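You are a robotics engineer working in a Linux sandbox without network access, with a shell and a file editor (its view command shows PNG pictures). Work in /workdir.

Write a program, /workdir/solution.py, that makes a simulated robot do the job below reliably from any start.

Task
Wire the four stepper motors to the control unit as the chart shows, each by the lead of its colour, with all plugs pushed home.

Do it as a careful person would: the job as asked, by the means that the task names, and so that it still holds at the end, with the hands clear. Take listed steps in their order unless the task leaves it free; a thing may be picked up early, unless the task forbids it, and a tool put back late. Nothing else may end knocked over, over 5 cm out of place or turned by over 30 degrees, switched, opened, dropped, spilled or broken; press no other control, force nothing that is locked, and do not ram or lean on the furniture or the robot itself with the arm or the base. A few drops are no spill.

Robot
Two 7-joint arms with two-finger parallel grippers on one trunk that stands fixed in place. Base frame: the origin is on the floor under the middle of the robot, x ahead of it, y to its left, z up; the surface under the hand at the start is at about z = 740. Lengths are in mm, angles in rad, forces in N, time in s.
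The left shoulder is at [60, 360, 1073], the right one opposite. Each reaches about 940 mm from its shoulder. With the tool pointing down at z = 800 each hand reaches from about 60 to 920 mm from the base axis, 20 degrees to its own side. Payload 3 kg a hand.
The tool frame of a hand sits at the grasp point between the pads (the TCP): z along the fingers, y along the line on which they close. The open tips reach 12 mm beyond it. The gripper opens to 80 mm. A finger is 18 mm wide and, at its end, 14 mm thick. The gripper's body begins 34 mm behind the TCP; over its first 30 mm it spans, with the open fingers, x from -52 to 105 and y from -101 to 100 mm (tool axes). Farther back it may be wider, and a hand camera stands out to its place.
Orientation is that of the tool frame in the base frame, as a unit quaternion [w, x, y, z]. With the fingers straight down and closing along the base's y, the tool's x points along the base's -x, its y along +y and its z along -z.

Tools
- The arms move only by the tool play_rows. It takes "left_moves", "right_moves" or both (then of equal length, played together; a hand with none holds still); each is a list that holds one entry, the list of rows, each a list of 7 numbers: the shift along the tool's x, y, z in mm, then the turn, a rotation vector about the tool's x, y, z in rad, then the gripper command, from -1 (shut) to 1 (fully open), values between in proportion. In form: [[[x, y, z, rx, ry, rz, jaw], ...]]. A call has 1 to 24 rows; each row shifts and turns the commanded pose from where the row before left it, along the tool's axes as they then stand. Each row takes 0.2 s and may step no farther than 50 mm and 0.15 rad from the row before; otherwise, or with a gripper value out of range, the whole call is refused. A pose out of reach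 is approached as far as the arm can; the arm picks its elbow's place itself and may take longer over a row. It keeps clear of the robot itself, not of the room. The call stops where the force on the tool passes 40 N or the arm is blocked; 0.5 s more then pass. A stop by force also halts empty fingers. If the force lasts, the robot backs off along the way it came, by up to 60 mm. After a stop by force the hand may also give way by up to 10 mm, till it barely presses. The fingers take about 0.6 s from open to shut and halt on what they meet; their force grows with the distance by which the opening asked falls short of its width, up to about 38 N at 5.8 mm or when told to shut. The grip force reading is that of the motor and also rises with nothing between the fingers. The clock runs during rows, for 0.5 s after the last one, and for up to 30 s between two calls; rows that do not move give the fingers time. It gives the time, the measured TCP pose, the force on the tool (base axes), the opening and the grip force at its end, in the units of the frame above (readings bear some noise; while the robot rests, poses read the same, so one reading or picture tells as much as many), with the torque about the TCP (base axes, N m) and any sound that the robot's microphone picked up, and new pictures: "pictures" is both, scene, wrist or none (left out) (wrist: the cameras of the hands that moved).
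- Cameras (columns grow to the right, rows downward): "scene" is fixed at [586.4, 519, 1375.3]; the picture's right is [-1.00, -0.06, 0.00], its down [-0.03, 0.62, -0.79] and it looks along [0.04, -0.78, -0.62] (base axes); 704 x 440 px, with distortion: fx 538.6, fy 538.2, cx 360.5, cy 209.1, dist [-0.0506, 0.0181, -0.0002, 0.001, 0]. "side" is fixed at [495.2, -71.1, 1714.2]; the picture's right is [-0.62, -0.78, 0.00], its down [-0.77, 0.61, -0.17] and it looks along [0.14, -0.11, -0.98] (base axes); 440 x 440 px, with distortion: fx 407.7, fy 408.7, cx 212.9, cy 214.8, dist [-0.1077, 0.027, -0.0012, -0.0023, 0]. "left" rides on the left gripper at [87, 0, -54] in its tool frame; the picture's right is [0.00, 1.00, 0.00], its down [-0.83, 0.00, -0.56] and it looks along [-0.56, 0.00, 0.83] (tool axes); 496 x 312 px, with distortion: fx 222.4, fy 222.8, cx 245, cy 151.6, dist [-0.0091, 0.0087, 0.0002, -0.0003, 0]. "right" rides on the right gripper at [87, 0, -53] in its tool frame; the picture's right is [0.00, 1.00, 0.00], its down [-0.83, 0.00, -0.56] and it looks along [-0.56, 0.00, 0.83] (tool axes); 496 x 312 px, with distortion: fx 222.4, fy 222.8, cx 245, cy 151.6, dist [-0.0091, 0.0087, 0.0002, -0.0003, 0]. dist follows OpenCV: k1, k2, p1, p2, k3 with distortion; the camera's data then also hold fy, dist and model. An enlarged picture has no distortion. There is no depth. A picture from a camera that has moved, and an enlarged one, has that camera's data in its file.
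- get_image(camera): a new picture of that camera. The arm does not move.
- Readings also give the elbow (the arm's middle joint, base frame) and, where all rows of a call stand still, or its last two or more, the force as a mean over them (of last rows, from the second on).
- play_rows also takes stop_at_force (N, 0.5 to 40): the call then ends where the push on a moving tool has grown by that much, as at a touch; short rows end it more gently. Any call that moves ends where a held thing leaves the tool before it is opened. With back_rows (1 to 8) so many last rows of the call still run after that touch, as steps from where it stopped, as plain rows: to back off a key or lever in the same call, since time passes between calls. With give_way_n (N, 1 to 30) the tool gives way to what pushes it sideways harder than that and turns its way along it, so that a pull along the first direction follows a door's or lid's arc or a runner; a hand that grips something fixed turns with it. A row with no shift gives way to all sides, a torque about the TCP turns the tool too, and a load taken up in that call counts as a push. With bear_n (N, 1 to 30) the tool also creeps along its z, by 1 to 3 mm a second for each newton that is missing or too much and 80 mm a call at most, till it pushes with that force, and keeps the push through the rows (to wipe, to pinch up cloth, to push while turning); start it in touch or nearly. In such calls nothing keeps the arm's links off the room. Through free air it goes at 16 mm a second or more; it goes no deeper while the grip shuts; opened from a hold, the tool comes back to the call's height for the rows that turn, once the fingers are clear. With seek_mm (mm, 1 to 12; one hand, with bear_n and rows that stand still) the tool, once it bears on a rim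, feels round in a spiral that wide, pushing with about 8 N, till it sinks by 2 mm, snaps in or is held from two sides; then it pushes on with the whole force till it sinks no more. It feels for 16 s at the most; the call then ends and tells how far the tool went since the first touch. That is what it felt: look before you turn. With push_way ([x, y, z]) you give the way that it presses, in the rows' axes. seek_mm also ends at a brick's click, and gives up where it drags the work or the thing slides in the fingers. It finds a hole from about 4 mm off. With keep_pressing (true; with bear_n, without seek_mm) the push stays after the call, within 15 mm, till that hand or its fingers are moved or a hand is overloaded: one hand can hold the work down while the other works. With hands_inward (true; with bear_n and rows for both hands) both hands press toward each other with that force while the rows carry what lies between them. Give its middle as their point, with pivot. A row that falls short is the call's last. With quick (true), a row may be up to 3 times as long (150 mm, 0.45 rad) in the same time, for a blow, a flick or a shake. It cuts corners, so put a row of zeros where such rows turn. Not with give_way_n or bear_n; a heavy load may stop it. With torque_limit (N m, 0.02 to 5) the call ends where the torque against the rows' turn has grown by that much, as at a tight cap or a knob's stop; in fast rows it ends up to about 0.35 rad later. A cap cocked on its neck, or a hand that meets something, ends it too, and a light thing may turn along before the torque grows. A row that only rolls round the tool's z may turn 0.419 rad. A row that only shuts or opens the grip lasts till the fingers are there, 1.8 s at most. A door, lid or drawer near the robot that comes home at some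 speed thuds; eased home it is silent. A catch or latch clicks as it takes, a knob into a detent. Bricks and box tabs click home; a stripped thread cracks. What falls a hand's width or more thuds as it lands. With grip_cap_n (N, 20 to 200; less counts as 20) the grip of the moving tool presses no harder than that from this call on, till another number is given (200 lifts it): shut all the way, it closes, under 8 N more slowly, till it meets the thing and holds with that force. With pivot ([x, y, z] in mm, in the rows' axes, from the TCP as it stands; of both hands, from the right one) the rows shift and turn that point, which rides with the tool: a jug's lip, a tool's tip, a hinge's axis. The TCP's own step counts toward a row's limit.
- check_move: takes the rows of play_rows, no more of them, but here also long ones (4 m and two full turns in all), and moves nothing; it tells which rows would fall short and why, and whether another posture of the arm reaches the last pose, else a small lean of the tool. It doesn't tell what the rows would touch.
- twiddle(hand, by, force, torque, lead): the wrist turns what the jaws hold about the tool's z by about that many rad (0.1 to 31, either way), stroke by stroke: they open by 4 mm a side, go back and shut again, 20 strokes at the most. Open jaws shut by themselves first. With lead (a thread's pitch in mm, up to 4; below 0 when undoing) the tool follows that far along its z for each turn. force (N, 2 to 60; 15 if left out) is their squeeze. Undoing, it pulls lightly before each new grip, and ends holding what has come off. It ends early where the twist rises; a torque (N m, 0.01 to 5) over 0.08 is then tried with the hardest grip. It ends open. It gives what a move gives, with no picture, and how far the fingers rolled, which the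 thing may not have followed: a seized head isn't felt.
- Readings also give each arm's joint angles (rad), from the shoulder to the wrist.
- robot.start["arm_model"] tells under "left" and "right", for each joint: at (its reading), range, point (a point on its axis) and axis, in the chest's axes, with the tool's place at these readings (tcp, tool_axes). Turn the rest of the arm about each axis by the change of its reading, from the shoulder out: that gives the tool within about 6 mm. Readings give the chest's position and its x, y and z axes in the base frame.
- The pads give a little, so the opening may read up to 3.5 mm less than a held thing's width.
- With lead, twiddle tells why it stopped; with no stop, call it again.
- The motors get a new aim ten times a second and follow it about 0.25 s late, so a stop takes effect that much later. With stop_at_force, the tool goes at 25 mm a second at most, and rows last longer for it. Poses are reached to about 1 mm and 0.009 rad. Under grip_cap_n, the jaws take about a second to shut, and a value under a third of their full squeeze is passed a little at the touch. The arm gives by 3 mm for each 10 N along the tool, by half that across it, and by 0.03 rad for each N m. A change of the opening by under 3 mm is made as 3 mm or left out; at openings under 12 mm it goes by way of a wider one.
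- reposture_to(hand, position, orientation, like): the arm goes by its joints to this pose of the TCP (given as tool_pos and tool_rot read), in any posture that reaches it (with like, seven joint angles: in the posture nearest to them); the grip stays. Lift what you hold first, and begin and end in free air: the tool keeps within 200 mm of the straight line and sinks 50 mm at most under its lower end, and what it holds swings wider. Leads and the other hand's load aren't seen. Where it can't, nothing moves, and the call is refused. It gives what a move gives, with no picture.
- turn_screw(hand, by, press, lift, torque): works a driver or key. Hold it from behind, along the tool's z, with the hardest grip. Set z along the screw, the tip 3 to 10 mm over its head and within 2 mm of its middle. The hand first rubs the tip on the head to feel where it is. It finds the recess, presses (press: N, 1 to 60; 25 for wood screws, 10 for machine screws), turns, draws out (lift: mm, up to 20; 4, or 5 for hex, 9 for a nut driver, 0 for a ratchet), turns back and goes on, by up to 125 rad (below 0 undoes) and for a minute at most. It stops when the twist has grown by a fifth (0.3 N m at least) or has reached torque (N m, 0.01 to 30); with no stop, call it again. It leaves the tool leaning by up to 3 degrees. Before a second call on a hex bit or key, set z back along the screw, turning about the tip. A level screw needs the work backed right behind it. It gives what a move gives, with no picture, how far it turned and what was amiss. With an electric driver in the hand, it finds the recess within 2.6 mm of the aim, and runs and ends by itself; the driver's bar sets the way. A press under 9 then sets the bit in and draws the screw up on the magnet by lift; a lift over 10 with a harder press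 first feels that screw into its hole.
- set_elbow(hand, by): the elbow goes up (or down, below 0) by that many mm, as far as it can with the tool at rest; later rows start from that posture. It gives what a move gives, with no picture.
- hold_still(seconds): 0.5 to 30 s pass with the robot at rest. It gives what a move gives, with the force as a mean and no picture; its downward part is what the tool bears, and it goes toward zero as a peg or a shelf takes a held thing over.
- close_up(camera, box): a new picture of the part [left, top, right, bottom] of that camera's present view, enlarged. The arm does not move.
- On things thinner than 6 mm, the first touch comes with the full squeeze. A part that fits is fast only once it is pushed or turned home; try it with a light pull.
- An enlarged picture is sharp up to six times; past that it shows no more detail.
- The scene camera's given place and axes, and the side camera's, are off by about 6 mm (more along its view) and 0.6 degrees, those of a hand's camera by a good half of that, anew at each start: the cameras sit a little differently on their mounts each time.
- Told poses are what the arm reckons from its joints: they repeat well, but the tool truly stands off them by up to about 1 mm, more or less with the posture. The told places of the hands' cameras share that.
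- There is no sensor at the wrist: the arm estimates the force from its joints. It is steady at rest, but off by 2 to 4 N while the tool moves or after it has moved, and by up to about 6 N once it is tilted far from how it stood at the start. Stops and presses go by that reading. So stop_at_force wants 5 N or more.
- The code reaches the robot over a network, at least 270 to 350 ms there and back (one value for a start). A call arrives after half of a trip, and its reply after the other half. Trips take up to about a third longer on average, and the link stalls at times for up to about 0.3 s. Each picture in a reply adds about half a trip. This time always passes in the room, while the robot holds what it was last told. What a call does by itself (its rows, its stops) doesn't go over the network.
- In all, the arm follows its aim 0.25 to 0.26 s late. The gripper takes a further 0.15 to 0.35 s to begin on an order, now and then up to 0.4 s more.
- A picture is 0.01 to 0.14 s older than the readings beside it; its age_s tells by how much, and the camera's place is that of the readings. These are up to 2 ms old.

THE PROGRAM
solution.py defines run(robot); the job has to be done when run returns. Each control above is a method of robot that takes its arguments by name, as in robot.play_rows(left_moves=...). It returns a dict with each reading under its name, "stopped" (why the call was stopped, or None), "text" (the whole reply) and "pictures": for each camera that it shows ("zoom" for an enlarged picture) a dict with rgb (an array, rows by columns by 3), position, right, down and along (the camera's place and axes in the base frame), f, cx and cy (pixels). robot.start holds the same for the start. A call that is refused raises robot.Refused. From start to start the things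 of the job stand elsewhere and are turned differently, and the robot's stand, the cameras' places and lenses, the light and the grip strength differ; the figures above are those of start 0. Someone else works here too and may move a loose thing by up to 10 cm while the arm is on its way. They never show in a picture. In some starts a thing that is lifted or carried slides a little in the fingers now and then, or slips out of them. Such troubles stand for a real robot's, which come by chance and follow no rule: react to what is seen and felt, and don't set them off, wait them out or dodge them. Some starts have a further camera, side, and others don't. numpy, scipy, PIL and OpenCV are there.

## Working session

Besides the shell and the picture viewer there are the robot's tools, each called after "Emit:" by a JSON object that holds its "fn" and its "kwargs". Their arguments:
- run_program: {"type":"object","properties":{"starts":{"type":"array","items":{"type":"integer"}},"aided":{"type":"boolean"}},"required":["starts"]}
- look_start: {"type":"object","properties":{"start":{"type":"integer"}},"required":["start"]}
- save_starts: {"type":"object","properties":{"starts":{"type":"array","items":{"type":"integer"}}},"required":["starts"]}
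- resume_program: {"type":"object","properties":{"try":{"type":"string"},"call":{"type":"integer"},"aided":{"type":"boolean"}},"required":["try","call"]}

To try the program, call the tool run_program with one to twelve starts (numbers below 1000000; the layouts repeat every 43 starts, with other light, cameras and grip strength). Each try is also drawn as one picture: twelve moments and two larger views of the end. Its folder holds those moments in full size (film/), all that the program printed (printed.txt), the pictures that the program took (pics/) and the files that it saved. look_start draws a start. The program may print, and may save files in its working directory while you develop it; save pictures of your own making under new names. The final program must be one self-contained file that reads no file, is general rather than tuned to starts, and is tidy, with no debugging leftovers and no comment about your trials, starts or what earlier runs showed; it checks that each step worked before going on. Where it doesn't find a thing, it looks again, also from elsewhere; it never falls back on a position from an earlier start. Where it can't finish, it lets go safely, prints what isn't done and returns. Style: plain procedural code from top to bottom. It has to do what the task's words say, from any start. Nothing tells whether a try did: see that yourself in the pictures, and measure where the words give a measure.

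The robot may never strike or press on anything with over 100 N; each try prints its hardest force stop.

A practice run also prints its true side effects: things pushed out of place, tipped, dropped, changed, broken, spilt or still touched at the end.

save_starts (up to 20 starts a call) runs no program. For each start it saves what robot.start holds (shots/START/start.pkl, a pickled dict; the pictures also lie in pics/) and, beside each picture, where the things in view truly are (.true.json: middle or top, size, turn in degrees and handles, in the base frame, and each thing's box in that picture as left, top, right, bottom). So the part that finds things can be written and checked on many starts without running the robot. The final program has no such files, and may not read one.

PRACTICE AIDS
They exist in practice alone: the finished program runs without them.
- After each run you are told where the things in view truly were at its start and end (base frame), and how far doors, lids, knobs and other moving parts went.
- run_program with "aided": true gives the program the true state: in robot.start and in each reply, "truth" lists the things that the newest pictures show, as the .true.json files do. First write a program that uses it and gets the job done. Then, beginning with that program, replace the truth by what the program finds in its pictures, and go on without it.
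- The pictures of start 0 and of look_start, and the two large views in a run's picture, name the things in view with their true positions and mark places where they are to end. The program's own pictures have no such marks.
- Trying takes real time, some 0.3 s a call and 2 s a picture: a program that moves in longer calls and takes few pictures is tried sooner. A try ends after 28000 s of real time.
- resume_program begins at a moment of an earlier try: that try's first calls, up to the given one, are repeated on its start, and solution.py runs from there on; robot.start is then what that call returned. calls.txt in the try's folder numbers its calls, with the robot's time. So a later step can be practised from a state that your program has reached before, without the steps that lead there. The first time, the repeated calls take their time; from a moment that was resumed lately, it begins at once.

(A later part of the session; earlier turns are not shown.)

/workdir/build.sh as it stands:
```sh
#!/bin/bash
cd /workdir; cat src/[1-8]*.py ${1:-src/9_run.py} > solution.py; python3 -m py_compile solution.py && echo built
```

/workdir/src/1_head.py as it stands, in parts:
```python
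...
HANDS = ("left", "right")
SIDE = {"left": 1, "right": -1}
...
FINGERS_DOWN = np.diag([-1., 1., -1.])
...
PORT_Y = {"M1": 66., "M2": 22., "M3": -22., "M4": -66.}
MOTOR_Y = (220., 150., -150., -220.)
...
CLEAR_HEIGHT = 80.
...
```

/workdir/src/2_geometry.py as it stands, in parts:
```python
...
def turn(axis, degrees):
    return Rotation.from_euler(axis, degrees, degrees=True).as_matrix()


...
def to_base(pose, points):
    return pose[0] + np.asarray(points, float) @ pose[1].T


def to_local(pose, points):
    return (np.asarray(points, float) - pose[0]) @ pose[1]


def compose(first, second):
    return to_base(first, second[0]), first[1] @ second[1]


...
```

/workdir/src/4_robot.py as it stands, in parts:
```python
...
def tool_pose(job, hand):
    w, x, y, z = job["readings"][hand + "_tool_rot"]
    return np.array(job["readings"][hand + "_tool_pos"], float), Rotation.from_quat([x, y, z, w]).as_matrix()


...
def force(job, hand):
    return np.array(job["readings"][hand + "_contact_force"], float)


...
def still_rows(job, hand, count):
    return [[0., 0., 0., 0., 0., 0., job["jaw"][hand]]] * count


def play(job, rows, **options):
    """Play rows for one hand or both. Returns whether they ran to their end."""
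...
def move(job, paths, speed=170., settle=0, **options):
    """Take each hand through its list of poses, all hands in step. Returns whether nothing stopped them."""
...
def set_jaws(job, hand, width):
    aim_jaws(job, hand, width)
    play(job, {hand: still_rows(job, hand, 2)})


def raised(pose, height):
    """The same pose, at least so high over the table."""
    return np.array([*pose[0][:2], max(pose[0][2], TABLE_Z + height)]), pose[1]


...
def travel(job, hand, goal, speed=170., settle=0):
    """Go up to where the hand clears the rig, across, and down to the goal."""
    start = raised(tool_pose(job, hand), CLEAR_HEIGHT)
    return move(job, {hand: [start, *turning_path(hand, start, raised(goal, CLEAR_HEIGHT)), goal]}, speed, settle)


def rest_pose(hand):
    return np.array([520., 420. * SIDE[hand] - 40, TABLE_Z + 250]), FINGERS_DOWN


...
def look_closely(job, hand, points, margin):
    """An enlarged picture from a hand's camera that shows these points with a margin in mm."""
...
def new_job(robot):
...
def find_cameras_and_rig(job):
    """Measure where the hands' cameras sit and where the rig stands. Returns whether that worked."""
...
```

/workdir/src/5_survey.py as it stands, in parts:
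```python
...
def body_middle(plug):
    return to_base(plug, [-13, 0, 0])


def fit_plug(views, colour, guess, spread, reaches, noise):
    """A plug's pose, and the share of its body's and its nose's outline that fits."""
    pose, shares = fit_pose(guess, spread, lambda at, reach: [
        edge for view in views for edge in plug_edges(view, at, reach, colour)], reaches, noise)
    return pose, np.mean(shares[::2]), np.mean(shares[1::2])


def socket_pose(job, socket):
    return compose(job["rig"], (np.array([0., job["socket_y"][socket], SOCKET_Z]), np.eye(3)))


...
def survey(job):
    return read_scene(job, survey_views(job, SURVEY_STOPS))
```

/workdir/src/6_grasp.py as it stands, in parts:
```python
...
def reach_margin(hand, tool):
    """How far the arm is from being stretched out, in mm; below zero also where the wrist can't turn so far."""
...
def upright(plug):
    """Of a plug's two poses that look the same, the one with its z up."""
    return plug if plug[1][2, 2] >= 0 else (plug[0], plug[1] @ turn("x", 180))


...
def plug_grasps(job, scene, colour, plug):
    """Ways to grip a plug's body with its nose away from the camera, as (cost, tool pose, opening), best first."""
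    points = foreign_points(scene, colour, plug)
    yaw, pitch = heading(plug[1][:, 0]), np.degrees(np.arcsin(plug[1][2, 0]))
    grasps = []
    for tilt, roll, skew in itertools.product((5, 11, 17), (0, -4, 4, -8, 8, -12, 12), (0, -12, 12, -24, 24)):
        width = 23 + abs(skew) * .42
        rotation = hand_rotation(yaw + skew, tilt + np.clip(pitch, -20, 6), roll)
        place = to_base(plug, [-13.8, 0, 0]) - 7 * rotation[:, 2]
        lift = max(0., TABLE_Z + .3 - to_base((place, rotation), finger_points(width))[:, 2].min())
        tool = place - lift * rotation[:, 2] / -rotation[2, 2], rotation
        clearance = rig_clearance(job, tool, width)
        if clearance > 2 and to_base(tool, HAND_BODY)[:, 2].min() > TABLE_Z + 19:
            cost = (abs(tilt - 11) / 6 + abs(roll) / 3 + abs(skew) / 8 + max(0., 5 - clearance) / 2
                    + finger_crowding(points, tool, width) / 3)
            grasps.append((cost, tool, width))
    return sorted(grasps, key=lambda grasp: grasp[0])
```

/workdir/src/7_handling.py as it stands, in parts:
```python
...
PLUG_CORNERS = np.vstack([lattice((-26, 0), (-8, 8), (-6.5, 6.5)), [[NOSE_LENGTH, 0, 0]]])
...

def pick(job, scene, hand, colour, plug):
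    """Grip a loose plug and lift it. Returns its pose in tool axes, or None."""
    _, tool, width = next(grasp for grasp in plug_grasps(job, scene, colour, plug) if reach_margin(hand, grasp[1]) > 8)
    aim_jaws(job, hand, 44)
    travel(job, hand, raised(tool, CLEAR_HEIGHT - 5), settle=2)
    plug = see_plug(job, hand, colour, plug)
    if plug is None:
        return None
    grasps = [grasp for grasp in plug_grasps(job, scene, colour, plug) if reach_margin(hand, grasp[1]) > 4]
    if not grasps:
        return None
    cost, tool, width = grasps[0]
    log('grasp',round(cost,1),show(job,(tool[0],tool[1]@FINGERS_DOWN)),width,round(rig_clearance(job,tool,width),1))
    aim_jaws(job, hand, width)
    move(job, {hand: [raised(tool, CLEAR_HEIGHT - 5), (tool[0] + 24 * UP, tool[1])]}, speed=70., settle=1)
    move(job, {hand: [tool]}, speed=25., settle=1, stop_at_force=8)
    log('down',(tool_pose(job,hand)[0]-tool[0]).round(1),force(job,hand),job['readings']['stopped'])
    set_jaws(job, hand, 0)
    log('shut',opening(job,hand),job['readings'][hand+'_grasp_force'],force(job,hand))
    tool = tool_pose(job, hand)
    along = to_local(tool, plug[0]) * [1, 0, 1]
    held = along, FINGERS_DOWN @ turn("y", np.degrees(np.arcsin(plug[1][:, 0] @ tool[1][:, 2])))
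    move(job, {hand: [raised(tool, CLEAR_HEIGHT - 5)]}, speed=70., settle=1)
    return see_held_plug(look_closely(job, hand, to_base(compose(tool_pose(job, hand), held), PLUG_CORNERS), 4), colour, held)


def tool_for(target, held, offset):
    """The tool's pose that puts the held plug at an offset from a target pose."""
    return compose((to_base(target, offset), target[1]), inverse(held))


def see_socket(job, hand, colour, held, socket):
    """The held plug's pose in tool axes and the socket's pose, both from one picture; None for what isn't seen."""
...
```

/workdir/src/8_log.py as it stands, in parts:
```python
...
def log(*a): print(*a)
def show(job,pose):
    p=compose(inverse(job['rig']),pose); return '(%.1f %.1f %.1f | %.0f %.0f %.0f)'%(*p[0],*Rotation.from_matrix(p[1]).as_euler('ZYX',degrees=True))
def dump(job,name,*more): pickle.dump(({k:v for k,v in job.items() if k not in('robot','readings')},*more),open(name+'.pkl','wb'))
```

```bash
cd /workdir && cat >> src/7_handling.py <<'EOF'
def push_along(job, hand, held, distance, speed, **options):
    """Move the held plug straight along its nose. Returns whether nothing stopped it."""
    count = int(abs(distance) / (speed * .2)) + 1
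    row = [*(held[1][:, 0] * distance / count).tolist(), 0., 0., 0., job["jaw"][hand]]
    return play(job, {hand: [row] * count + still_rows(job, hand, 1)}, **options)


def plug_offset(job, hand, held, target):
    return to_local(target, compose(tool_pose(job, hand), held)[0])


def insert(job, hand, colour, held, socket):
    """Push the held plug home in a socket and let go. Returns whether it is there."""
    travel(job, hand, tool_for(socket_pose(job, socket), held, [-24, 0, -7]), speed=110., settle=3)
    held, mouth = see_socket(job, hand, colour, held, socket)
    if held is None or mouth is None:
        return False
    move(job, {hand: [tool_for(mouth, held, [-13.5, 0, 0])]}, speed=25., settle=3)
    log('pre', plug_offset(job, hand, held, mouth).round(1))
    entered = push_along(job, hand, held, 6, 8, stop_at_force=9)
    log('enter', entered, plug_offset(job, hand, held, mouth).round(1), force(job, hand))
    start = plug_offset(job, hand, held, mouth)[0]
    ended = push_along(job, hand, held, 5.5 - start, 7)
    depth = plug_offset(job, hand, held, mouth)[0]
    log('push', ended, plug_offset(job, hand, held, mouth).round(1), force(job, hand), 'snap' in job["readings"]["text"])
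    if ended:
        push_along(job, hand, held, depth - 4.7, 8)
    log('relax', plug_offset(job, hand, held, mouth).round(1), force(job, hand))
    set_jaws(job, hand, 26)
    move(job, {hand: [raised(tool_pose(job, hand), CLEAR_HEIGHT)]}, speed=60., settle=2)
    view = look_closely(job, hand, to_base(mouth, PLUG_CORNERS), 6)
    pose, body_share, nose_share = fit_plug([view], colour, mouth, (4, 1, 1, 3, 3, 3), (3, 2, 1, .5), .5)
    log('home', socket, to_local(mouth, pose[0]).round(1), show(job, pose), round(body_share, 2), round(nose_share, 2))
    return body_share > .5 and to_local(mouth, pose[0])[0] > -2
EOF
python3 - <<'EOF'
s=open('/workdir/src/7_handling.py').read()
s=s.replace('''def pick(job, scene, hand, colour, plug):
    """Grip a loose plug and lift it. Returns its pose in tool axes, or None."""
    _, tool, width = next(grasp for grasp in plug_grasps(job, scene, colour, plug) if reach_margin(hand, grasp[1]) > 8)
''','''def grasps_for(job, scene, hand, colour, plug, target):
    """The grasps that this hand reaches, both where the plug lies and where it is to go."""
    return [(cost, tool, width) for cost, tool, width in plug_grasps(job, scene, colour, plug)
            if min(reach_margin(hand, tool), reach_margin(hand, tool_for(target, held_pose(tool, plug), [0, 0, 0]))) > 4]


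def held_pose(tool, plug):
    """Where a plug will be, in tool axes, once the pads have shut on it."""
    return to_local(tool, plug[0]) * [1, 0, 1], FINGERS_DOWN @ turn("y", np.degrees(np.arcsin(plug[1][:, 0] @ tool[1][:, 2])))


def pick(job, scene, hand, colour, plug, target):
    """Grip a loose plug and lift it. Returns its pose in tool axes, or None."""
    _, tool, width = grasps_for(job, scene, hand, colour, plug, target)[0]
''').replace('''    grasps = [grasp for grasp in plug_grasps(job, scene, colour, plug) if reach_margin(hand, grasp[1]) > 4]
''','''    grasps = grasps_for(job, scene, hand, colour, plug, target)
''').replace('''    along = to_local(tool, plug[0]) * [1, 0, 1]
    held = along, FINGERS_DOWN @ turn("y", np.degrees(np.arcsin(plug[1][:, 0] @ tool[1][:, 2])))
''','''    held = held_pose(tool, plug)
''')
open('/workdir/src/7_handling.py','w').write(s)
s=open('/workdir/src/6_grasp.py').read()
s=s.replace('itertools.product((5, 11, 17),','itertools.product((5, 11, 17, 24),')
open('/workdir/src/6_grasp.py','w').write(s)
EOF
cat > dev_v1.py <<'EOF'
WIRING={'red':('X','M1'),'green':('M2','Y'),'blue':('Z','M3'),'yellow':('M4','E')}
def run(robot):
    job=new_job(robot); job['socket_y']=dict(PORT_Y,**dict(zip('ZXEY',MOTOR_Y)))
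    find_cameras_and_rig(job)
    pull=int(abs(robot.start['left_tool_pos'][0])*10)%2
    log('pull',pull)
    for step in range(11):
        sc=survey(job); dump(job,'s%02d'%step,sc)
        log('== step',step,'t',job['readings']['t'],list(job['plugged']))
        opts=[]
        for rank,c in enumerate(('blue','green','red','yellow')):
            free=[s for s in WIRING[c] if s not in job['plugged']]
            P=[upright(p) for p in sc['plugs'][c][:len(free)]]
            if free: log('  ',c,[show(job,p) for p in P])
            for i,p in enumerate(P):
                socks=free
                if len(P)==2:
                    q=P[1-i]; socks=[free[0 if (p[0]-q[0])@(p[1][:,1]+q[1][:,1])>0 else 1]]
                for s in socks:
                    for h in HANDS:
                        g=grasps_for(job,sc,h,c,p,socket_pose(job,s))
                        if g: opts.append((g[0][0]+8*(rank//2)-4*(len(free)==1)+2*(SIDE[h]*job['socket_y'][s]<-30),c,p,s,h,P[1-i] if len(P)==2 else None))
        if not opts: break
        cost,c,p,s,h,q=min(opts,key=lambda o:o[0]); log('do',c,s,h,round(cost,1))
        o='left' if h=='right' else 'right'
        move(job,{o:[rest_pose(o)]},speed=220)
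        held=pick(job,sc,h,c,p,socket_pose(job,s))
        if held is None: continue
        if pull and q is not None and to_local(job['rig'],body_middle(q))[0]>-80:
            t=tool_pose(job,h); move(job,{h:[(t[0]+job['rig'][1][:,0]*(-250-to_local(job['rig'],t[0])[0]),t[1])]},speed=110); log('pulled')
        if insert(job,h,c,held,s): job['plugged'][s]=c
EOF
./build.sh dev_v1.py
```

```text
built
```

Emit:
{"fn": "run_program", "kwargs": {"starts": [1,2,8,10,13,20]}}

```text
start 1: the program ran to its end; ended at 456 s after 248 calls; force stops 1, the hardest at 43 N; side effects: none; picture: runs/008_start1/film.png
truly, at the start (base frame, mm): red lead middle [627.0, 118.0, 742.0]; red plug middle [591.0, 6.0, 746.0], turned 174.0 degrees; red plug middle [637.0, 1.0, 746.0], turned 174.0 degrees; green lead middle [703.0, -231.0, 742.0]; green plug middle [703.0, -113.0, 746.0], turned -11.0 degrees; green plug middle [748.0, -122.0, 746.0], turned -11.0 degrees; blue lead middle [736.0, 114.0, 742.0]; blue plug middle [699.0, 2.0, 746.0], turned 173.0 degrees; blue plug middle [745.0, -4.0, 746.0], turned 173.0 degrees; yellow lead middle [616.0, -246.0, 742.0]; yellow plug middle [583.0, -133.0, 746.0], turned 5.0 degrees; yellow plug middle [629.0, -129.0, 746.0], turned 5.0 degrees; levelling nut middle [641.0, 298.0, 747.0], turned 0.0 degrees; levelling nut middle [641.0, 373.0, 747.0], turned 0.0 degrees; levelling nut middle [713.0, 310.0, 747.0], turned 0.0 degrees; levelling nut middle [713.0, 385.0, 747.0], turned 0.0 degrees
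truly, at the end (base frame, mm): red lead middle [692.0, 129.0, 759.0]; red plug middle [772.0, 36.0, 780.0], turned -91.0 degrees; red plug middle [772.0, 120.0, 780.0], turned -89.0 degrees; green lead middle [671.0, -103.0, 758.0]; green plug middle [772.0, -8.0, 780.0], turned -90.0 degrees; green plug middle [766.0, -123.0, 749.0], turned -40.0 degrees; blue lead middle [670.0, 88.0, 751.0]; blue plug middle [763.0, -47.0, 747.0], turned -129.0 degrees; blue plug middle [772.0, 189.0, 779.0], turned -87.0 degrees; yellow lead middle [683.0, -177.0, 758.0]; yellow plug middle [772.0, -96.0, 779.0], turned -89.0 degrees; yellow plug middle [772.0, -180.0, 780.0], turned -91.0 degrees; levelling nut middle [713.0, 310.0, 747.0], turned 0.0 degrees; levelling nut middle [641.0, 298.0, 747.0], turned 0.0 degrees; linear bearing middle [789.0, 315.0, 751.0], turned -90.0 degrees; linear bearing middle [831.0, 315.0, 751.0], turned -90.0 degrees
 -1.91] 1.0
held [-12.6   0.2  12.4] [ 2.8 16.1 -0.6] 0.94 0.0
pre [-13.5   0.2  -0.3]
enter True [-8.3  0.6 -0.3] [-2.8  0.3 -0.9]
push True [ 1.   0.3 -0.4] [-16.2   2.8   2.1] True
relax [ 1.   0.3 -0.4] [-4.5  2.  -0.8]
home Z [ 1.5  0.2 -0.3] (1.6 220.9 37.8 | -0 -1 -0) 1.0 0.0
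== step 7 t 333.1 ['M1', 'X', 'M4', 'E', 'Z']
   blue ['(-9.4 216.2 48.8 | -10 -2 -3)']
   green ['(-78.8 -71.0 6.1 | 77 4 -0)', '(-33.8 -79.6 5.8 | 80 -1 1)']
do blue M3 left -2.2
see blue [(np.float64(0.38), np.float64(0.21)), (np.float64(0.48), np.float64(0.61))] (-10.8 219.0 50.1 | -0 -5 90) was (-9.4 216.2 48.8 | -10 -2 -3)
grasp 1.3 (-26.5 219.0 55.6 | -0 -16 0) 23.0 2.5
down [0.4 0.5 0.1] [-0.5  0.   0.7] None
shut 0.0 38.7 [0.8 0.6 1.7]
held [-13.   -0.    9.9] [-0.  11.4  0. ] 0.0 0.11
== step 8 t 362.0 ['M1', 'X', 'M4', 'E', 'Z']
   blue ['(15.5 219.3 24.4 | -16 -22 5)']
   green ['(-78.7 -70.7 6.1 | 79 1 -1)', '(-33.9 -79.6 6.1 | 79 0 -0)']
do green M2 right 32.5
see green [(np.float64(1.0), np.float64(1.0)), (np.float64(0.59), np.float64(0.15))] (-77.8 -70.9 4.1 | 79 -0 0) was (-78.7 -70.7 6.1 | 79 1 -1)
grasp 35.6 (-82.9 -85.7 16.1 | 92 -5 -12) 28.04 2.9
down [ 0.6 -0.5  0.7] [-0.4 -0.1  3.1] None
shut 15.0 49.9 [ 1.4 -0.3  2.4]
held [-15.1   0.   12.7] [-0.4  3.7  0.1] 0.83 1.0
socket M2 [ 1.06  0.55 -1.88] 1.0
held [-15.1   0.1  12.8] [-0.5  3.9  0.5] 0.9 1.0
pre [-14.5  -0.3  -0.1]
enter True [-8.1 -0.1 -0.7] [-1.6  0.3 -0.9]
push True [ 1.3  0.2 -0.7] [-17.2  -5.5   3. ] True
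relax [ 1.4  0.2 -0.7] [-4.1 -2.3 -0.3]
home M2 [ 1.2  0.1 -0.4] (2.2 22.6 37.7 | 0 0 -0) 1.0 0.0
== step 9 t 411.5 ['M1', 'X', 'M4', 'E', 'Z', 'M2']
   blue ['(-7.5 -21.1 40.0 | -1 7 2)']
   green ['(-9.1 -80.6 5.1 | 51 1 -1)']
do blue M3 right -4.0
see blue [(np.float64(0.79), np.float64(0.91)), (np.float64(0.59), np.float64(0.0))] (-3.9 -21.2 37.7 | -2 4 -1) was (-7.5 -21.1 40.0 | -1 7 2)
grasp 0.0 (-18.5 -20.7 45.7 | -2 -7 0) 23.0 7.1
down [0.1 0.4 1.1] [0.8 0.4 0.5] None
shut 15.0 50.0 [-2.  -1.6 -0.2]
held [-13.    0.1  12. ] [ 0.1 12.8  0.3] 0.44 0.19
socket M3 [ 1.48  0.57 -2.17] 0.83
held [-12.8  -0.2  12.1] [-0.3 13.1 -0.5] 0.49 0.81
pre [-13.9  -0.5   0.3]
enter True [-8.7  0.4 -0.1] [-3.8 -0.3 -1.7]
push False [-8.4  1.4 -0.8] [-4.6 -1.2  0.6] False
relax [-8.4  1.4 -0.8] [-4.6 -1.2  0.6]
home M3 [-0.6 -0.3  0. ] (0.9 -21.7 37.9 | 0 0 1) 0.1 0.0
== step 10 t 454.3 ['M1', 'X', 'M4', 'E', 'Z', 'M2']
   blue ['(-13.6 -23.7 7.5 | -37 5 3)']
   green ['(-8.3 -83.6 3.3 | 49 13 -0)']

start 2: the program ran to its end; ended at 492 s after 273 calls; force stops 5, the hardest at 47 N; side effects: none; picture: runs/008_start2/film.png
truly, at the start (base frame, mm): red lead middle [574.0, 160.0, 742.0]; red plug middle [582.0, 43.0, 746.0], turned -165.0 degrees; red plug middle [627.0, 55.0, 746.0], turned -165.0 degrees; green lead middle [749.0, -269.0, 742.0]; green plug middle [705.0, -161.0, 746.0], turned 15.0 degrees; green plug middle [750.0, -149.0, 746.0], turned 15.0 degrees; blue lead middle [721.0, 60.0, 742.0]; blue plug middle [690.0, -53.0, 746.0], turned 176.0 degrees; blue plug middle [736.0, -57.0, 746.0], turned 176.0 degrees; yellow lead middle [649.0, -191.0, 742.0]; yellow plug middle [587.0, -90.0, 746.0], turned 21.0 degrees; yellow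 plug middle [630.0, -74.0, 746.0], turned 21.0 degrees; levelling nut middle [641.0, 298.0, 747.0], turned 0.0 degrees; levelling nut middle [641.0, 373.0, 747.0], turned 0.0 degrees; levelling nut middle [713.0, 310.0, 747.0], turned 0.0 degrees; levelling nut middle [713.0, 385.0, 747.0], turned 0.0 degrees
truly, at the end (base frame, mm): red lead middle [729.0, 76.0, 778.0]; red plug middle [771.0, 37.0, 780.0], turned -94.0 degrees; red plug middle [772.0, 120.0, 780.0], turned -90.0 degrees; green lead middle [667.0, -110.0, 758.0]; green plug middle [772.0, -8.0, 780.0], turned -89.0 degrees; green plug middle [762.0, -243.0, 748.0], turned -120.0 degrees; blue lead middle [675.0, -7.0, 750.0]; blue plug middle [772.0, -52.0, 780.0], turned -90.0 degrees; blue plug middle [752.0, -83.0, 746.0], turned -150.0 degrees; yellow lead middle [659.0, -134.0, 758.0]; yellow plug middle [772.0, -96.0, 780.0], turned -90.0 degrees; yellow plug middle [772.0, -180.0, 780.0], turned -90.0 degrees; levelling nut middle [641.0, 373.0, 747.0], turned 0.0 degrees; levelling nut middle [641.0, 298.0, 747.0], turned 0.0 degrees; levelling nut middle [713.0, 385.0, 747.0], turned 0.0 degrees; levelling nut middle [713.0, 310.0, 747.0], turned 0.0 degrees
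-0.1 -1.3  4.2]
held [-14.    0.4  17.9] [ 4.2 17.2 -0.8] 0.73 0.0
socket M2 [ 0.58  0.3  -0.67] 1.0
held [-14.3   0.4  18.2] [ 4.2 17.  -0.7] 0.91 0.0
pre [-13.8  -0.3  -0.4]
enter True [-8.4  0.4 -0.3] [-1.5  0.1 -1.1]
push True [ 1.1  0.6 -0.3] [-17.3  -3.    0.6] True
relax [ 1.1  0.7 -0.3] [-4.3  0.7 -2. ]
home M2 [ 0.7  0.3 -0.1] (1.3 22.6 39.2 | 0 0 -1) 1.0 0.0
== step 8 t 384.6 ['M3', 'E', 'M4', 'M1', 'X', 'M2']
   blue ['(-26.8 -63.4 6.2 | -60 -0 0)']
   green ['(-12.0 -100.9 6.4 | 19 1 0)']
do green Y right 15.5
see green [(np.float64(1.0), np.float64(1.0)), (np.float64(0.56), np.float64(0.85))] (-9.8 -100.2 5.4 | 19 -0 -0) was (-12.0 -100.9 6.4 | 19 1 0)
grasp 22.9 (-29.8 -104.1 18.9 | 25 -24 -13) 23.0 2.2
down [-0.3 -0.7 -0.2] [-0.4 -1.6  1.9] None
shut 14.9 38.8 [-3.  -0.7  4.7]
held [-12.7   0.5  21.6] [ 6.8 23.9 -1.4] 0.86 0.0
socket Y [-0.13  0.61 -0.27] 0.98
held [-12.7   0.5  21.7] [ 6.7 23.9 -1.4] 0.9 0.0
pre [-13.4   0.5  -0.5]
enter True [-7.7  1.1  0.4] [-1.9  1.   2.3]
push True [-3.2  0.  -0. ] [-26.4  -2.8   7.9] False
relax [-3.2 -0.  -0.1] [-3.6 -0.9  3.2]
home Y [-3.2 -0.3 -0.2] (-3.3 -219.7 39.5 | 1 0 -1) 1.0 0.0
== step 9 t 430.2 ['M3', 'E', 'M4', 'M1', 'X', 'M2']
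   blue ['(-26.7 -63.2 6.0 | -60 -0 0)']
   green ['(-4.6 -220.4 40.8 | 0 -8 -7)']
do green Y right -4.0
see green [(np.float64(1.0), np.float64(0.0)), (np.float64(0.51), np.float64(0.13))] (-3.0 -219.7 39.0 | 1 0 -1) was (-4.6 -220.4 40.8 | 0 -8 -7)
grasp 0.0 (-18.1 -219.9 45.9 | 1 -11 -0) 23.0 4.9
down [0.1 0.2 0.8] [-0.6 -2.   1.7] None
shut 15.2 39.3 [-0.8 -2.3  1.7]
held [-13.4   1.1   9.1] [1.3 8.1 2.2] 0.57 0.7
socket Y [-0.08  2.62  1.15] 0.46
held [-13.6   1.2   9.3] [1.5 8.  2.4] 0.55 0.74
== step 10 t 459.6 ['M3', 'E', 'M4', 'M1', 'X', 'M2']
   blue ['(-26.8 -63.2 6.2 | -60 0 -0)']
   green ['(-4.6 -219.9 40.5 | -0 -6 -6)']
do green Y right -4.0
see green [(np.float64(1.0), np.float64(0.0)), (np.float64(0.51), np.float64(0.13))] (-4.2 -219.3 39.6 | -2 3 0) was (-4.6 -219.9 40.5 | -0 -6 -6)
grasp 0.6 (-18.9 -218.9 47.3 | -2 -8 -0) 23.0 3.8
down [ 0.2 -0.5  0.1] [ 0.3 -1.6  1.2] None
shut 15.2 38.7 [-0.5  0.1  1.1]
held [-12.3  -0.4  12.2] [-1.1 22.8 -1. ] 0.43 0.0
socket Y [-0.02  0.27 -0.58] 1.0
held [-10.9  -0.2  15.3] [-0.7 31.2 -0.6] 0.56 0.0
pre [-13.6   0.1   0.1]
enter True [-8.4  0.5  0.8] [-3.1 -0.1  2.4]
push False [-8.2  1.4  0.4] [-4.4 -1.8  3.2] False
relax [-8.2  1.4  0.4] [-4.4 -1.8  3.2]
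home Y [0. 0. 0.] (-0.0 -219.7 39.4 | 0 -0 0) 0.0 0.0

start 8: the program ran to its end; ended at 418 s after 237 calls; force stops 0; side effects: none; picture: runs/008_start8/film.png
truly, at the start (base frame, mm): red lead middle [597.0, 194.0, 742.0]; red plug middle [608.0, 77.0, 746.0], turned -163.0 degrees; red plug middle [652.0, 90.0, 746.0], turned -163.0 degrees; green lead middle [700.0, -209.0, 742.0]; green plug middle [702.0, -91.0, 746.0], turned -12.0 degrees; green plug middle [747.0, -100.0, 746.0], turned -12.0 degrees; blue lead middle [720.0, 176.0, 742.0]; blue plug middle [698.0, 60.0, 746.0], turned -179.0 degrees; blue plug middle [744.0, 60.0, 746.0], turned -179.0 degrees; yellow lead middle [582.0, -234.0, 742.0]; yellow plug middle [614.0, -121.0, 746.0], turned -27.0 degrees; yellow plug middle [655.0, -141.0, 746.0], turned -27.0 degrees; levelling nut middle [641.0, 298.0, 747.0], turned 0.0 degrees; levelling nut middle [713.0, 310.0, 747.0], turned 0.0 degrees; levelling nut middle [641.0, 373.0, 747.0], turned 0.0 degrees; linear bearing middle [789.0, 315.0, 751.0], turned -90.0 degrees
truly, at the end (base frame, mm): red lead middle [663.0, 55.0, 761.0]; red plug middle [772.0, 36.0, 780.0], turned -89.0 degrees; red plug middle [772.0, 120.0, 780.0], turned -90.0 degrees; green lead middle [674.0, -129.0, 762.0]; green plug middle [772.0, -8.0, 780.0], turned -89.0 degrees; green plug middle [772.0, -250.0, 780.0], turned -91.0 degrees; blue lead middle [662.0, 28.0, 752.0]; blue plug middle [772.0, -52.0, 780.0], turned -90.0 degrees; blue plug middle [763.0, 42.0, 746.0], turned -123.0 degrees; yellow lead middle [589.0, -217.0, 742.0]; yellow plug middle [631.0, -110.0, 746.0], turned -30.0 degrees; yellow plug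 middle [647.0, -118.0, 746.0], turned -22.0 degrees; levelling nut middle [641.0, 373.0, 747.0], turned 0.0 degrees; levelling nut middle [641.0, 298.0, 747.0], turned 0.0 degrees; levelling nut middle [713.0, 385.0, 747.0], turned 0.0 degrees; levelling nut middle [713.0, 310.0, 747.0], turned 0.0 degrees
3)']
do yellow E right 28.3
see yellow [(np.float64(1.0), np.float64(1.0)), (np.float64(0.51), np.float64(0.5))] (-132.2 -75.3 5.0 | 65 -0 -1) was (-134.8 -76.4 5.6 | 66 -1 3)
grasp 22.7 (-139.2 -88.8 12.5 | 41 -11 0) 33.08 46.8
down [-0.   0.3 13.3] [ 0.6 -0.9  0.5] stopped in row 5 (right hand): the force on the tool changed by as much as was asked; the commanded pose now lies on the row's line, as far along as the tool got
shut 0.0 34.6 [ 0.6 -0.6  0.5]
held [-8.5 -0.  24.1] [ 0.  11.1 -0. ] 0.0 0.05
== step 8 t 337.3 ['M1', 'M2', 'Y', 'X', 'M3']
   blue ['(-9.4 65.1 4.9 | -34 -0 2)']
   yellow ['(-148.4 -68.4 5.3 | 61 1 -3)', '(-134.2 -75.8 5.3 | 68 0 3)']
do yellow E right 27.7
see yellow [(np.float64(1.0), np.float64(1.0)), (np.float64(0.5), np.float64(0.5))] (-132.2 -75.3 5.3 | 68 -0 -1) was (-134.2 -75.8 5.3 | 68 0 3)
grasp 21.3 (-138.5 -89.0 12.4 | 44 -11 0) 33.08 47.9
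down [ 0.4  0.5 13.3] [-0.7  1.9  1.4] stopped in row 4 (right hand): the force on the tool changed by as much as was asked; the commanded pose now lies on the row's line, as far along as the tool got
shut 0.0 34.9 [-0.1  1.6 -0.6]
held [-9.7 -0.6 21.8] [ 0.7 12.1  1.8] 0.01 0.0
== step 9 t 367.6 ['M1', 'M2', 'Y', 'X', 'M3']
   blue ['(-9.5 65.7 5.4 | -30 1 3)']
   yellow ['(-147.8 -68.6 5.2 | 61 5 -11)', '(-133.9 -75.7 5.4 | 67 2 3)']
do yellow E right 29.0
see yellow [(np.float64(1.0), np.float64(1.0)), (np.float64(0.52), np.float64(0.5))] (-131.8 -75.5 5.3 | 67 -0 -1) was (-133.9 -75.7 5.4 | 67 2 3)
grasp 21.3 (-138.2 -89.2 12.4 | 43 -11 0) 33.08 47.6
down [ 0.9 -0.2 13.2] [ 1.2  1.9 -1.2] stopped in row 5 (right hand): the force on the tool changed by as much as was asked; the commanded pose now lies on the row's line, as far along as the tool got
shut 0.0 34.9 [ 0.3  0.9 -1.2]
held [-9.9  1.8 20.6] [-1.7  9.6  4.2] 0.08 0.0
== step 10 t 397.5 ['M1', 'M2', 'Y', 'X', 'M3']
   blue ['(-9.4 66.0 5.6 | -29 1 3)']
   yellow ['(-147.9 -69.0 5.7 | 60 4 -9)', '(-133.5 -75.7 5.6 | 67 0 3)']
do yellow E right 28.0
see yellow [(np.float64(1.0), np.float64(1.0)), (np.float64(0.51), np.float64(0.5))] (-131.4 -75.4 5.5 | 67 -0 -1) was (-133.5 -75.7 5.6 | 67 0 3)
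grasp 19.7 (-137.7 -89.1 12.4 | 43 -11 0) 33.08 47.9
down [ 1.2  0.4 13.6] [-0.4  1.7  0. ] stopped in row 5 (right hand): the force on the tool changed by as much as was asked; the commanded pose now lies on the row's line, as far along as the tool got
shut 0.0 35.1 [-0.1  1.4  0.5]
held [-10.6  -0.6  21.2] [ 0.6 12.7  1.8] 0.01 0.0

start 10: the program ran to its end; ended at 406 s after 214 calls; force stops 1, the hardest at 50 N; side effects: none; picture: runs/008_start10/film.png
truly, at the start (base frame, mm): red lead middle [599.0, 52.0, 742.0]; red plug middle [610.0, -65.0, 746.0], turned -163.0 degrees; red plug middle [654.0, -52.0, 746.0], turned -163.0 degrees; green lead middle [747.0, -281.0, 742.0]; green plug middle [710.0, -168.0, 746.0], turned 7.0 degrees; green plug middle [756.0, -163.0, 746.0], turned 7.0 degrees; blue lead middle [722.0, 57.0, 742.0]; blue plug middle [704.0, -59.0, 746.0], turned -178.0 degrees; blue plug middle [750.0, -57.0, 746.0], turned -178.0 degrees; yellow lead middle [643.0, -308.0, 742.0]; yellow plug middle [599.0, -199.0, 746.0], turned 11.0 degrees; yellow plug middle [645.0, -190.0, 746.0], turned 10.0 degrees; levelling nut middle [641.0, 248.0, 747.0], turned 0.0 degrees; levelling nut middle [713.0, 260.0, 747.0], turned 0.0 degrees; levelling nut middle [641.0, 323.0, 747.0], turned 0.0 degrees; levelling nut middle [713.0, 335.0, 747.0], turned 0.0 degrees
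truly, at the end (base frame, mm): red lead middle [692.0, 80.0, 761.0]; red plug middle [772.0, -13.0, 780.0], turned -92.0 degrees; red plug middle [772.0, 69.0, 780.0], turned -88.0 degrees; green lead middle [645.0, -104.0, 748.0]; green plug middle [759.0, -54.0, 749.0], turned -79.0 degrees; green plug middle [759.0, -156.0, 746.0], turned -100.0 degrees; blue lead middle [675.0, 19.0, 759.0]; blue plug middle [772.0, -102.0, 780.0], turned -91.0 degrees; blue plug middle [772.0, 140.0, 780.0], turned -89.0 degrees; yellow lead middle [708.0, -137.0, 799.0]; yellow plug middle [771.0, -145.0, 781.0], turned -93.0 degrees; yellow plug middle [772.0, -229.0, 780.0], turned -92.0 degrees; levelling nut middle [713.0, 260.0, 747.0], turned 0.0 degrees; levelling nut middle [641.0, 248.0, 747.0], turned 0.0 degrees; linear bearing middle [789.0, 265.0, 751.0], turned -90.0 degrees; linear bearing middle [831.0, 265.0, 751.0], turned -90.0 degrees
-1) 1.0 0.0
== step 5 t 250.9 ['M1', 'X', 'M4', 'E']
   blue ['(-82.6 10.8 6.9 | -88 -8 -1)', '(-33.8 13.5 8.8 | -84 6 -1)']
   green ['(-30.9 -70.5 5.3 | 97 1 -2)', '(-76.7 -75.5 5.0 | 100 -1 -0)']
do blue M3 right 17.3
see blue [(np.float64(1.0), np.float64(1.0)), (np.float64(0.66), np.float64(0.35))] (-82.6 9.0 6.1 | -89 -1 -1) was (-82.6 10.8 6.9 | -88 -8 -1)
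grasp 16.2 (-86.3 24.9 19.5 | -80 -11 12) 28.04 5.7
down [-0.1  0.4  0.8] [-0.6 -0.5 -1. ] None
shut 15.1 38.7 [-1.2  0.1  1.1]
held [-12.2  -0.6  17.6] [-8.5 11.2  0.2] 0.83 1.0
pulled
socket M3 [ 0.68  0.06 -0.64] 1.0
held [-12.3  -0.2  17.9] [-2.7 10.6 -0.1] 0.81 1.0
pre [-13.6  -0.1   0.5]
enter False [-9.4 -0.4 -0.1] [-0.4  0.3  1.5]
push True [ 0.5 -0.1 -0.1] [-17.8  -2.3   5.5] True
relax [ 0.5 -0.1 -0.1] [-5.4 -0.3  2. ]
home M3 [-0.1 -0.4  0.2] (0.6 -22.3 39.6 | -0 0 -0) 1.0 0.0
== step 6 t 302.7 ['M1', 'X', 'M4', 'E', 'M3']
   blue ['(-22.4 23.4 5.4 | -5 -1 4)']
   green ['(-31.3 -70.7 5.5 | 98 0 -4)', '(-76.6 -75.6 4.9 | 99 -1 0)']
do blue Z left 0.5
see blue [(np.float64(1.0), np.float64(1.0)), (np.float64(0.5), np.float64(0.65))] (-20.7 24.1 6.5 | -5 -0 0) was (-22.4 23.4 5.4 | -5 -1 4)
grasp 6.1 (-36.5 25.7 15.9 | 8 -11 -4) 28.04 2.5
down [ 0.  -0.4  0.4] [ 0.5 -1.6  1. ] None
shut 15.1 38.8 [0.3 0.6 1.6]
held [-13.7   0.3  12.1] [-0.2 11.3  0.9] 0.77 1.0
socket Z [2.37 0.5  1.04] 1.0
held [-13.7   0.2  12.2] [-0.3 11.4  0.6] 0.87 1.0
pre [-13.8   0.3  -0.3]
enter True [-7.5  0.2 -0.7] [-1.8 -0.2 -3.8]
push True [ 2.2 -0.9 -0.8] [-14.3  -1.2  -0.3] True
relax [ 2.2 -0.8 -0.7] [-9.1 -1.7 -1.6]
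home Z [ 2.8 -0.7 -1. ] (5.1 219.8 40.1 | -0 -0 0) 1.0 0.0
== step 7 t 353.0 ['M1', 'X', 'M4', 'E', 'M3', 'Z']
   green ['(-31.1 -70.6 5.5 | 99 0 -2)', '(-76.2 -75.6 4.9 | 98 -1 0)']
do green M2 right 41.0
see green [(np.float64(0.73), np.float64(0.78)), (np.float64(0.53), np.float64(0.35))] (-75.8 -75.3 5.3 | 97 -0 0) was (-76.2 -75.6 4.9 | 98 -1 0)
grasp 39.2 (-79.4 -94.9 21.0 | 78 -24 -13) 33.08 10.2
down [-0.1  0.2  0.2] [ 0.9 -1.2  1.6] None
shut 14.6 39.6 [ 1.  -0.4  5.8]
held [-16.9  -0.4  25.5] [ 1.9 18.  -2.3] 0.51 0.0
pulled
socket M2 [ 1.12 -0.22 -0.27] 1.0
held [-17.1  -0.7  25. ] [ 2.3 20.4 -3.3] 0.6 0.0
pre [-14.4   0.2  -0.3]
enter True [-8.7 -0.4 -0.2] [-0.6 -2.3 -1.1]
push True [-2.8  1.3  1.4] [-29.  -7.   9.] False
relax [-3.3  0.   0. ] [-9.2 -3.8  5. ]
home M2 [-3.8 -0.  -0.6] (-2.7 21.8 39.2 | 0 1 -0) 0.0 0.89
== step 8 t 404.7 ['M1', 'X', 'M4', 'E', 'M3', 'Z']
   green []

start 13: the program ran to its end; ended at 324 s after 186 calls; force stops 1, the hardest at 42 N; side effects: none; picture: runs/008_start13/film.png
truly, at the start (base frame, mm): red lead middle [629.0, 124.0, 742.0]; red plug middle [618.0, 7.0, 746.0], turned -174.0 degrees; red plug middle [663.0, 12.0, 746.0], turned -174.0 degrees; green lead middle [703.0, -177.0, 743.0]; green plug middle [707.0, -61.0, 746.0], turned -14.0 degrees; green plug middle [753.0, -69.0, 746.0], turned -12.0 degrees; blue lead middle [712.0, 139.0, 742.0]; blue plug middle [709.0, 21.0, 746.0], turned -170.0 degrees; blue plug middle [754.0, 29.0, 746.0], turned -170.0 degrees; yellow lead middle [649.0, -233.0, 743.0]; yellow plug middle [599.0, -121.0, 746.0], turned 17.0 degrees; yellow plug middle [639.0, -124.0, 746.0], turned 22.0 degrees; levelling nut middle [641.0, 298.0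, 747.0], turned 0.0 degrees; levelling nut middle [641.0, 373.0, 747.0], turned 0.0 degrees; levelling nut middle [713.0, 310.0, 747.0], turned 0.0 degrees; levelling nut middle [713.0, 385.0, 747.0], turned 0.0 degrees
truly, at the end (base frame, mm): red lead middle [686.0, 123.0, 760.0]; red plug middle [772.0, 36.0, 780.0], turned -90.0 degrees; red plug middle [772.0, 120.0, 780.0], turned -90.0 degrees; green lead middle [683.0, -154.0, 746.0]; green plug middle [748.0, -63.0, 746.0], turned 153.0 degrees; green plug middle [766.0, -74.0, 747.0], turned 135.0 degrees; blue lead middle [653.0, -27.0, 751.0]; blue plug middle [772.0, -52.0, 780.0], turned -90.0 degrees; blue plug middle [762.0, 8.0, 746.0], turned -87.0 degrees; yellow lead middle [660.0, -148.0, 758.0]; yellow plug middle [772.0, -96.0, 779.0], turned -90.0 degrees; yellow plug middle [772.0, -180.0, 780.0], turned -90.0 degrees; levelling nut middle [713.0, 310.0, 747.0], turned 0.0 degrees; levelling nut middle [641.0, 298.0, 747.0], turned 0.0 degrees; linear bearing middle [789.0, 315.0, 751.0], turned -90.0 degrees; linear bearing middle [831.0, 315.0, 751.0], turned -90.0 degrees
.4 11.2  0.4] 0.9 1.0
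pre [-13.   -0.8   0.2]
enter True [-7.6  0.2 -0.2] [-1.7  0.8 -1.4]
push True [ 0.4  0.3 -0.2] [-20.1  -2.9   3.7] True
relax [ 0.5  0.3 -0.2] [-4.6  1.  -0.3]
home M4 [ 0.4  0.  -0.1] (1.3 -66.7 38.5 | -0 1 0) 1.0 0.0
== step 4 t 205.2 ['M1', 'X', 'E', 'M4']
   blue ['(-73.9 38.6 6.7 | -80 1 -0)', '(-28.7 46.4 7.0 | -81 -1 0)']
   green ['(-31.4 -22.1 5.9 | 63 -2 -1)', '(-9.8 -34.6 6.4 | 46 -3 1)']
do blue M3 left 12.8
see blue [(np.float64(1.0), np.float64(1.0)), (np.float64(0.32), np.float64(0.63))] (-71.7 37.3 5.6 | -80 -0 -0) was (-73.9 38.6 6.7 | -80 1 -0)
grasp 13.5 (-77.9 56.1 18.4 | -85 -24 13) 23.0 2.3
down [ 0.6 -0.1  2.3] [ 1.2 -0.3  5.8] None
shut 14.9 45.9 [ 2.  -0.8  7. ]
held [-10.9  -0.7  22.3] [-7.9 23.6  1. ] 0.85 0.0
socket M3 [ 0.64 -0.63 -0.68] 0.75
held [-11.1  -0.9  22.5] [-8.1 23.3  0.4] 0.92 0.0
pre [-13.4  -0.8  -0.2]
enter True [-8.  -0.9  0.7] [-1.7 -2.4  3.1]
push True [-3.3 -0.4 -0.7] [-26.7   4.2   5.7] False
relax [-3.2 -0.3 -0.8] [-2.8 -0.9  0.5]
home M3 [-4.  -0.3 -0.1] (-3.4 -22.9 39.2 | 1 0 2) 0.89 0.17
== step 5 t 252.9 ['M1', 'X', 'E', 'M4']
   blue ['(-9.4 36.6 5.3 | -8 -7 -5)', '(-8.7 -22.6 47.2 | -3 -31 9)']
   green ['(-31.2 -21.8 5.8 | 64 -3 -0)']
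do blue M3 right 2.2
see blue [(np.float64(0.57), np.float64(0.13)), (np.float64(0.36), np.float64(0.38))] (-6.6 -23.8 47.9 | -1 -26 1) was (-8.7 -22.6 47.2 | -3 -31 9)
grasp 1.0 (-21.7 -23.6 48.3 | -1 -23 -0) 23.0 8.2
down [ 0.2 -0.4 -0.3] [-0.3 -0.8 -1.4] None
shut 15.1 46.3 [-2.5  1.8 -1.6]
held [-15.2  -0.9   7.5] [-0.2 -3.3 -1.8] 0.31 0.33
== step 6 t 280.7 ['M1', 'X', 'E', 'M4']
   blue ['(-7.7 -21.2 38.6 | -2 2 3)', '(-12.8 37.9 8.3 | -4 -5 2)']
   green ['(-31.3 -22.1 5.6 | 63 -1 0)']
do blue M3 left 0.0
see blue [(np.float64(0.79), np.float64(0.76)), (np.float64(0.6), np.float64(0.67))] (-5.6 -22.2 38.2 | -3 1 -0) was (-7.7 -21.2 38.6 | -2 2 3)
grasp 0.0 (-20.7 -21.4 45.3 | -3 -10 -0) 23.0 8.1
down [-0.2 -0.4 -0.2] [ 0.1 -1.6  1.6] None
shut 15.1 46.0 [-0.1 -2.   1.6]
held [-13.    0.1  10.9] [-0.1 14.1  0.1] 0.81 1.0
socket M3 [ 1.04 -0.72 -0.8 ] 0.73
held [-13.    0.1  10.9] [-0.1 14.3  0.1] 0.82 1.0
pre [-13.9  -0.4  -0. ]
enter True [-8.2 -0.  -0.2] [-3.5 -0.7  1.8]
push True [-0.2 -0.2 -0.1] [-19.8   5.4   5.9] True
relax [-0.3 -0.1 -0.1] [-3.8  0.9  2.2]
home M3 [0.  0.1 0.2] (1.1 -22.6 39.4 | 0 -0 0) 1.0 0.0
== step 7 t 322.8 ['M1', 'X', 'E', 'M4', 'M3']
   blue ['(-9.5 38.3 4.7 | 3 -4 0)']
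   green ['(-31.3 -21.8 6.0 | 64 -4 0)']

start 20: the program ran to its end; ended at 405 s after 227 calls; force stops 1, the hardest at 40 N; side effects: none; picture: runs/008_start20/film.png
truly, at the start (base frame, mm): red lead middle [603.0, 127.0, 742.0]; red plug middle [607.0, 9.0, 746.0], turned -166.0 degrees; red plug middle [652.0, 20.0, 746.0], turned -166.0 degrees; green lead middle [729.0, -176.0, 742.0]; green plug middle [705.0, -61.0, 746.0], turned 1.0 degrees; green plug middle [751.0, -60.0, 746.0], turned 1.0 degrees; blue lead middle [732.0, 127.0, 742.0]; blue plug middle [697.0, 15.0, 746.0], turned 174.0 degrees; blue plug middle [743.0, 10.0, 746.0], turned 174.0 degrees; yellow lead middle [628.0, -210.0, 742.0]; yellow plug middle [615.0, -93.0, 746.0], turned -5.0 degrees; yellow plug middle [661.0, -97.0, 746.0], turned -5.0 degrees; levelling nut middle [641.0, 298.0, 747.0], turned 0.0 degrees; levelling nut middle [713.0, 310.0, 747.0], turned 0.0 degrees; linear bearing middle [789.0, 315.0, 751.0], turned -90.0 degrees; levelling nut middle [641.0, 373.0, 747.0], turned 0.0 degrees
truly, at the end (base frame, mm): red lead middle [659.0, 80.0, 760.0]; red plug middle [772.0, 36.0, 780.0], turned -90.0 degrees; red plug middle [772.0, 120.0, 780.0], turned -90.0 degrees; green lead middle [655.0, -42.0, 751.0]; green plug middle [772.0, -8.0, 780.0], turned -89.0 degrees; green plug middle [762.0, -45.0, 746.0], turned -66.0 degrees; blue lead middle [732.0, 127.0, 742.0]; blue plug middle [697.0, 15.0, 746.0], turned 174.0 degrees; blue plug middle [743.0, 10.0, 746.0], turned 174.0 degrees; yellow lead middle [644.0, -131.0, 764.0]; yellow plug middle [772.0, -96.0, 781.0], turned -91.0 degrees; yellow plug middle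 [723.0, -124.0, 755.0], turned -102.0 degrees; levelling nut middle [641.0, 373.0, 747.0], turned 0.0 degrees; levelling nut middle [641.0, 298.0, 747.0], turned 0.0 degrees; wiring chart middle [1044.0, -64.0, 873.0], turned -80.0 degrees; levelling nut middle [713.0, 385.0, 747.0], turned 0.0 degrees
was (-78.9 -18.5 5.8 | 89 4 -1)
grasp 16.8 (-80.6 -32.1 17.2 | 91 -5 -12) 23.0 2.1
down [ 0.5 -0.2  0.4] [ 0.8 -1.6  1.3] None
shut 15.0 41.1 [ 1.3 -2.   2.7]
held [-13.9   0.5  14.3] [4.3 5.1 0.5] 0.67 1.0
socket M2 [ 1.04  0.54 -0.75] 1.0
held [-14.2   0.5  14.5] [4.  4.9 0.5] 0.78 1.0
pre [-13.7  -0.6   0.2]
enter True [-7.9  0.3  0.3] [-0.9  1.8 -0.8]
push True [0.8 0.6 0.2] [-19.9   0.    3.2] True
relax [0.9 0.7 0.2] [-7.   4.2  0.5]
home M2 [ 0.7  0.2 -0.3] (1.7 22.7 38.9 | 1 0 -0) 1.0 0.0
== step 6 t 301.7 ['X', 'M1', 'M4', 'M2']
   blue ['(-89.1 32.5 5.9 | -97 -0 1)', '(-43.4 27.6 6.2 | -97 -0 1)']
   green ['(-9.1 -12.8 7.7 | 70 -2 -0)']
   yellow ['(-45.8 -70.6 10.9 | 11 23 -18)']
do yellow E right 6.8
see yellow [(np.float64(0.42), np.float64(0.1)), (np.float64(0.86), np.float64(1.0))] (-44.0 -69.9 8.6 | 12 21 35) was (-45.8 -70.6 10.9 | 11 23 -18)
grasp 5.8 (-57.1 -72.7 20.6 | 12 -4 0) 23.0 5.9
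down [-0.2 -0.  -0. ] [ 0.  -0.5 -1.6] None
shut 19.2 41.0 [ 0.1 -0.5 -1.5]
held [-14.4  -0.5  13.7] [ 8.4 18.8 -0.7] 0.27 0.0
== step 7 t 330.7 ['X', 'M1', 'M4', 'M2']
   blue ['(-89.3 32.4 5.9 | -97 -1 0)', '(-43.6 27.5 6.2 | -97 -0 0)']
   green ['(-11.3 -10.1 5.8 | 24 -1 -1)']
   yellow ['(-50.1 -94.6 8.7 | -2 26 19)']
do green Y right 7.9
see green [(np.float64(1.0), np.float64(1.0)), (np.float64(0.5), np.float64(0.61))] (-8.6 -8.7 5.7 | 24 -0 0) was (-11.3 -10.1 5.8 | 24 -1 -1)
== step 8 t 349.9 ['X', 'M1', 'M4', 'M2']
   blue ['(-43.5 27.6 6.1 | -97 -0 -1)', '(-89.3 32.4 5.8 | -97 -0 0)']
   green ['(-11.1 -10.4 6.0 | 24 -2 -1)']
   yellow ['(-50.1 -94.5 8.5 | -2 26 19)']
do green Y right 7.4
see green [(np.float64(1.0), np.float64(1.0)), (np.float64(0.5), np.float64(0.65))] (-8.4 -8.5 5.6 | 24 -0 0) was (-11.1 -10.4 6.0 | 24 -2 -1)
== step 9 t 370.9 ['X', 'M1', 'M4', 'M2']
   blue ['(-89.3 32.3 5.9 | -98 -0 0)', '(-43.5 27.6 5.9 | -97 -0 -2)']
   green ['(-12.2 -10.1 6.9 | 24 -1 -2)']
   yellow ['(-49.2 -94.6 8.8 | -2 25 18)']
do green Y right 8.6
see green [(np.float64(1.0), np.float64(1.0)), (np.float64(0.46), np.float64(0.65))] (-8.3 -8.5 5.6 | 24 -0 0) was (-12.2 -10.1 6.9 | 24 -1 -2)
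== step 10 t 394.4 ['X', 'M1', 'M4', 'M2']
   blue ['(-43.3 27.6 5.9 | -97 -0 1)', '(-89.3 32.4 5.9 | -98 -0 1)']
   green ['(-12.0 -10.2 6.7 | 24 -2 -2)']
   yellow ['(-50.3 -94.5 8.6 | -1 26 17)']
do green Y right 7.5
see green [(np.float64(1.0), np.float64(1.0)), (np.float64(0.5), np.float64(0.65))] (-8.6 -8.7 5.6 | 24 -0 0) was (-12.0 -10.2 6.7 | 24 -2 -2)
```

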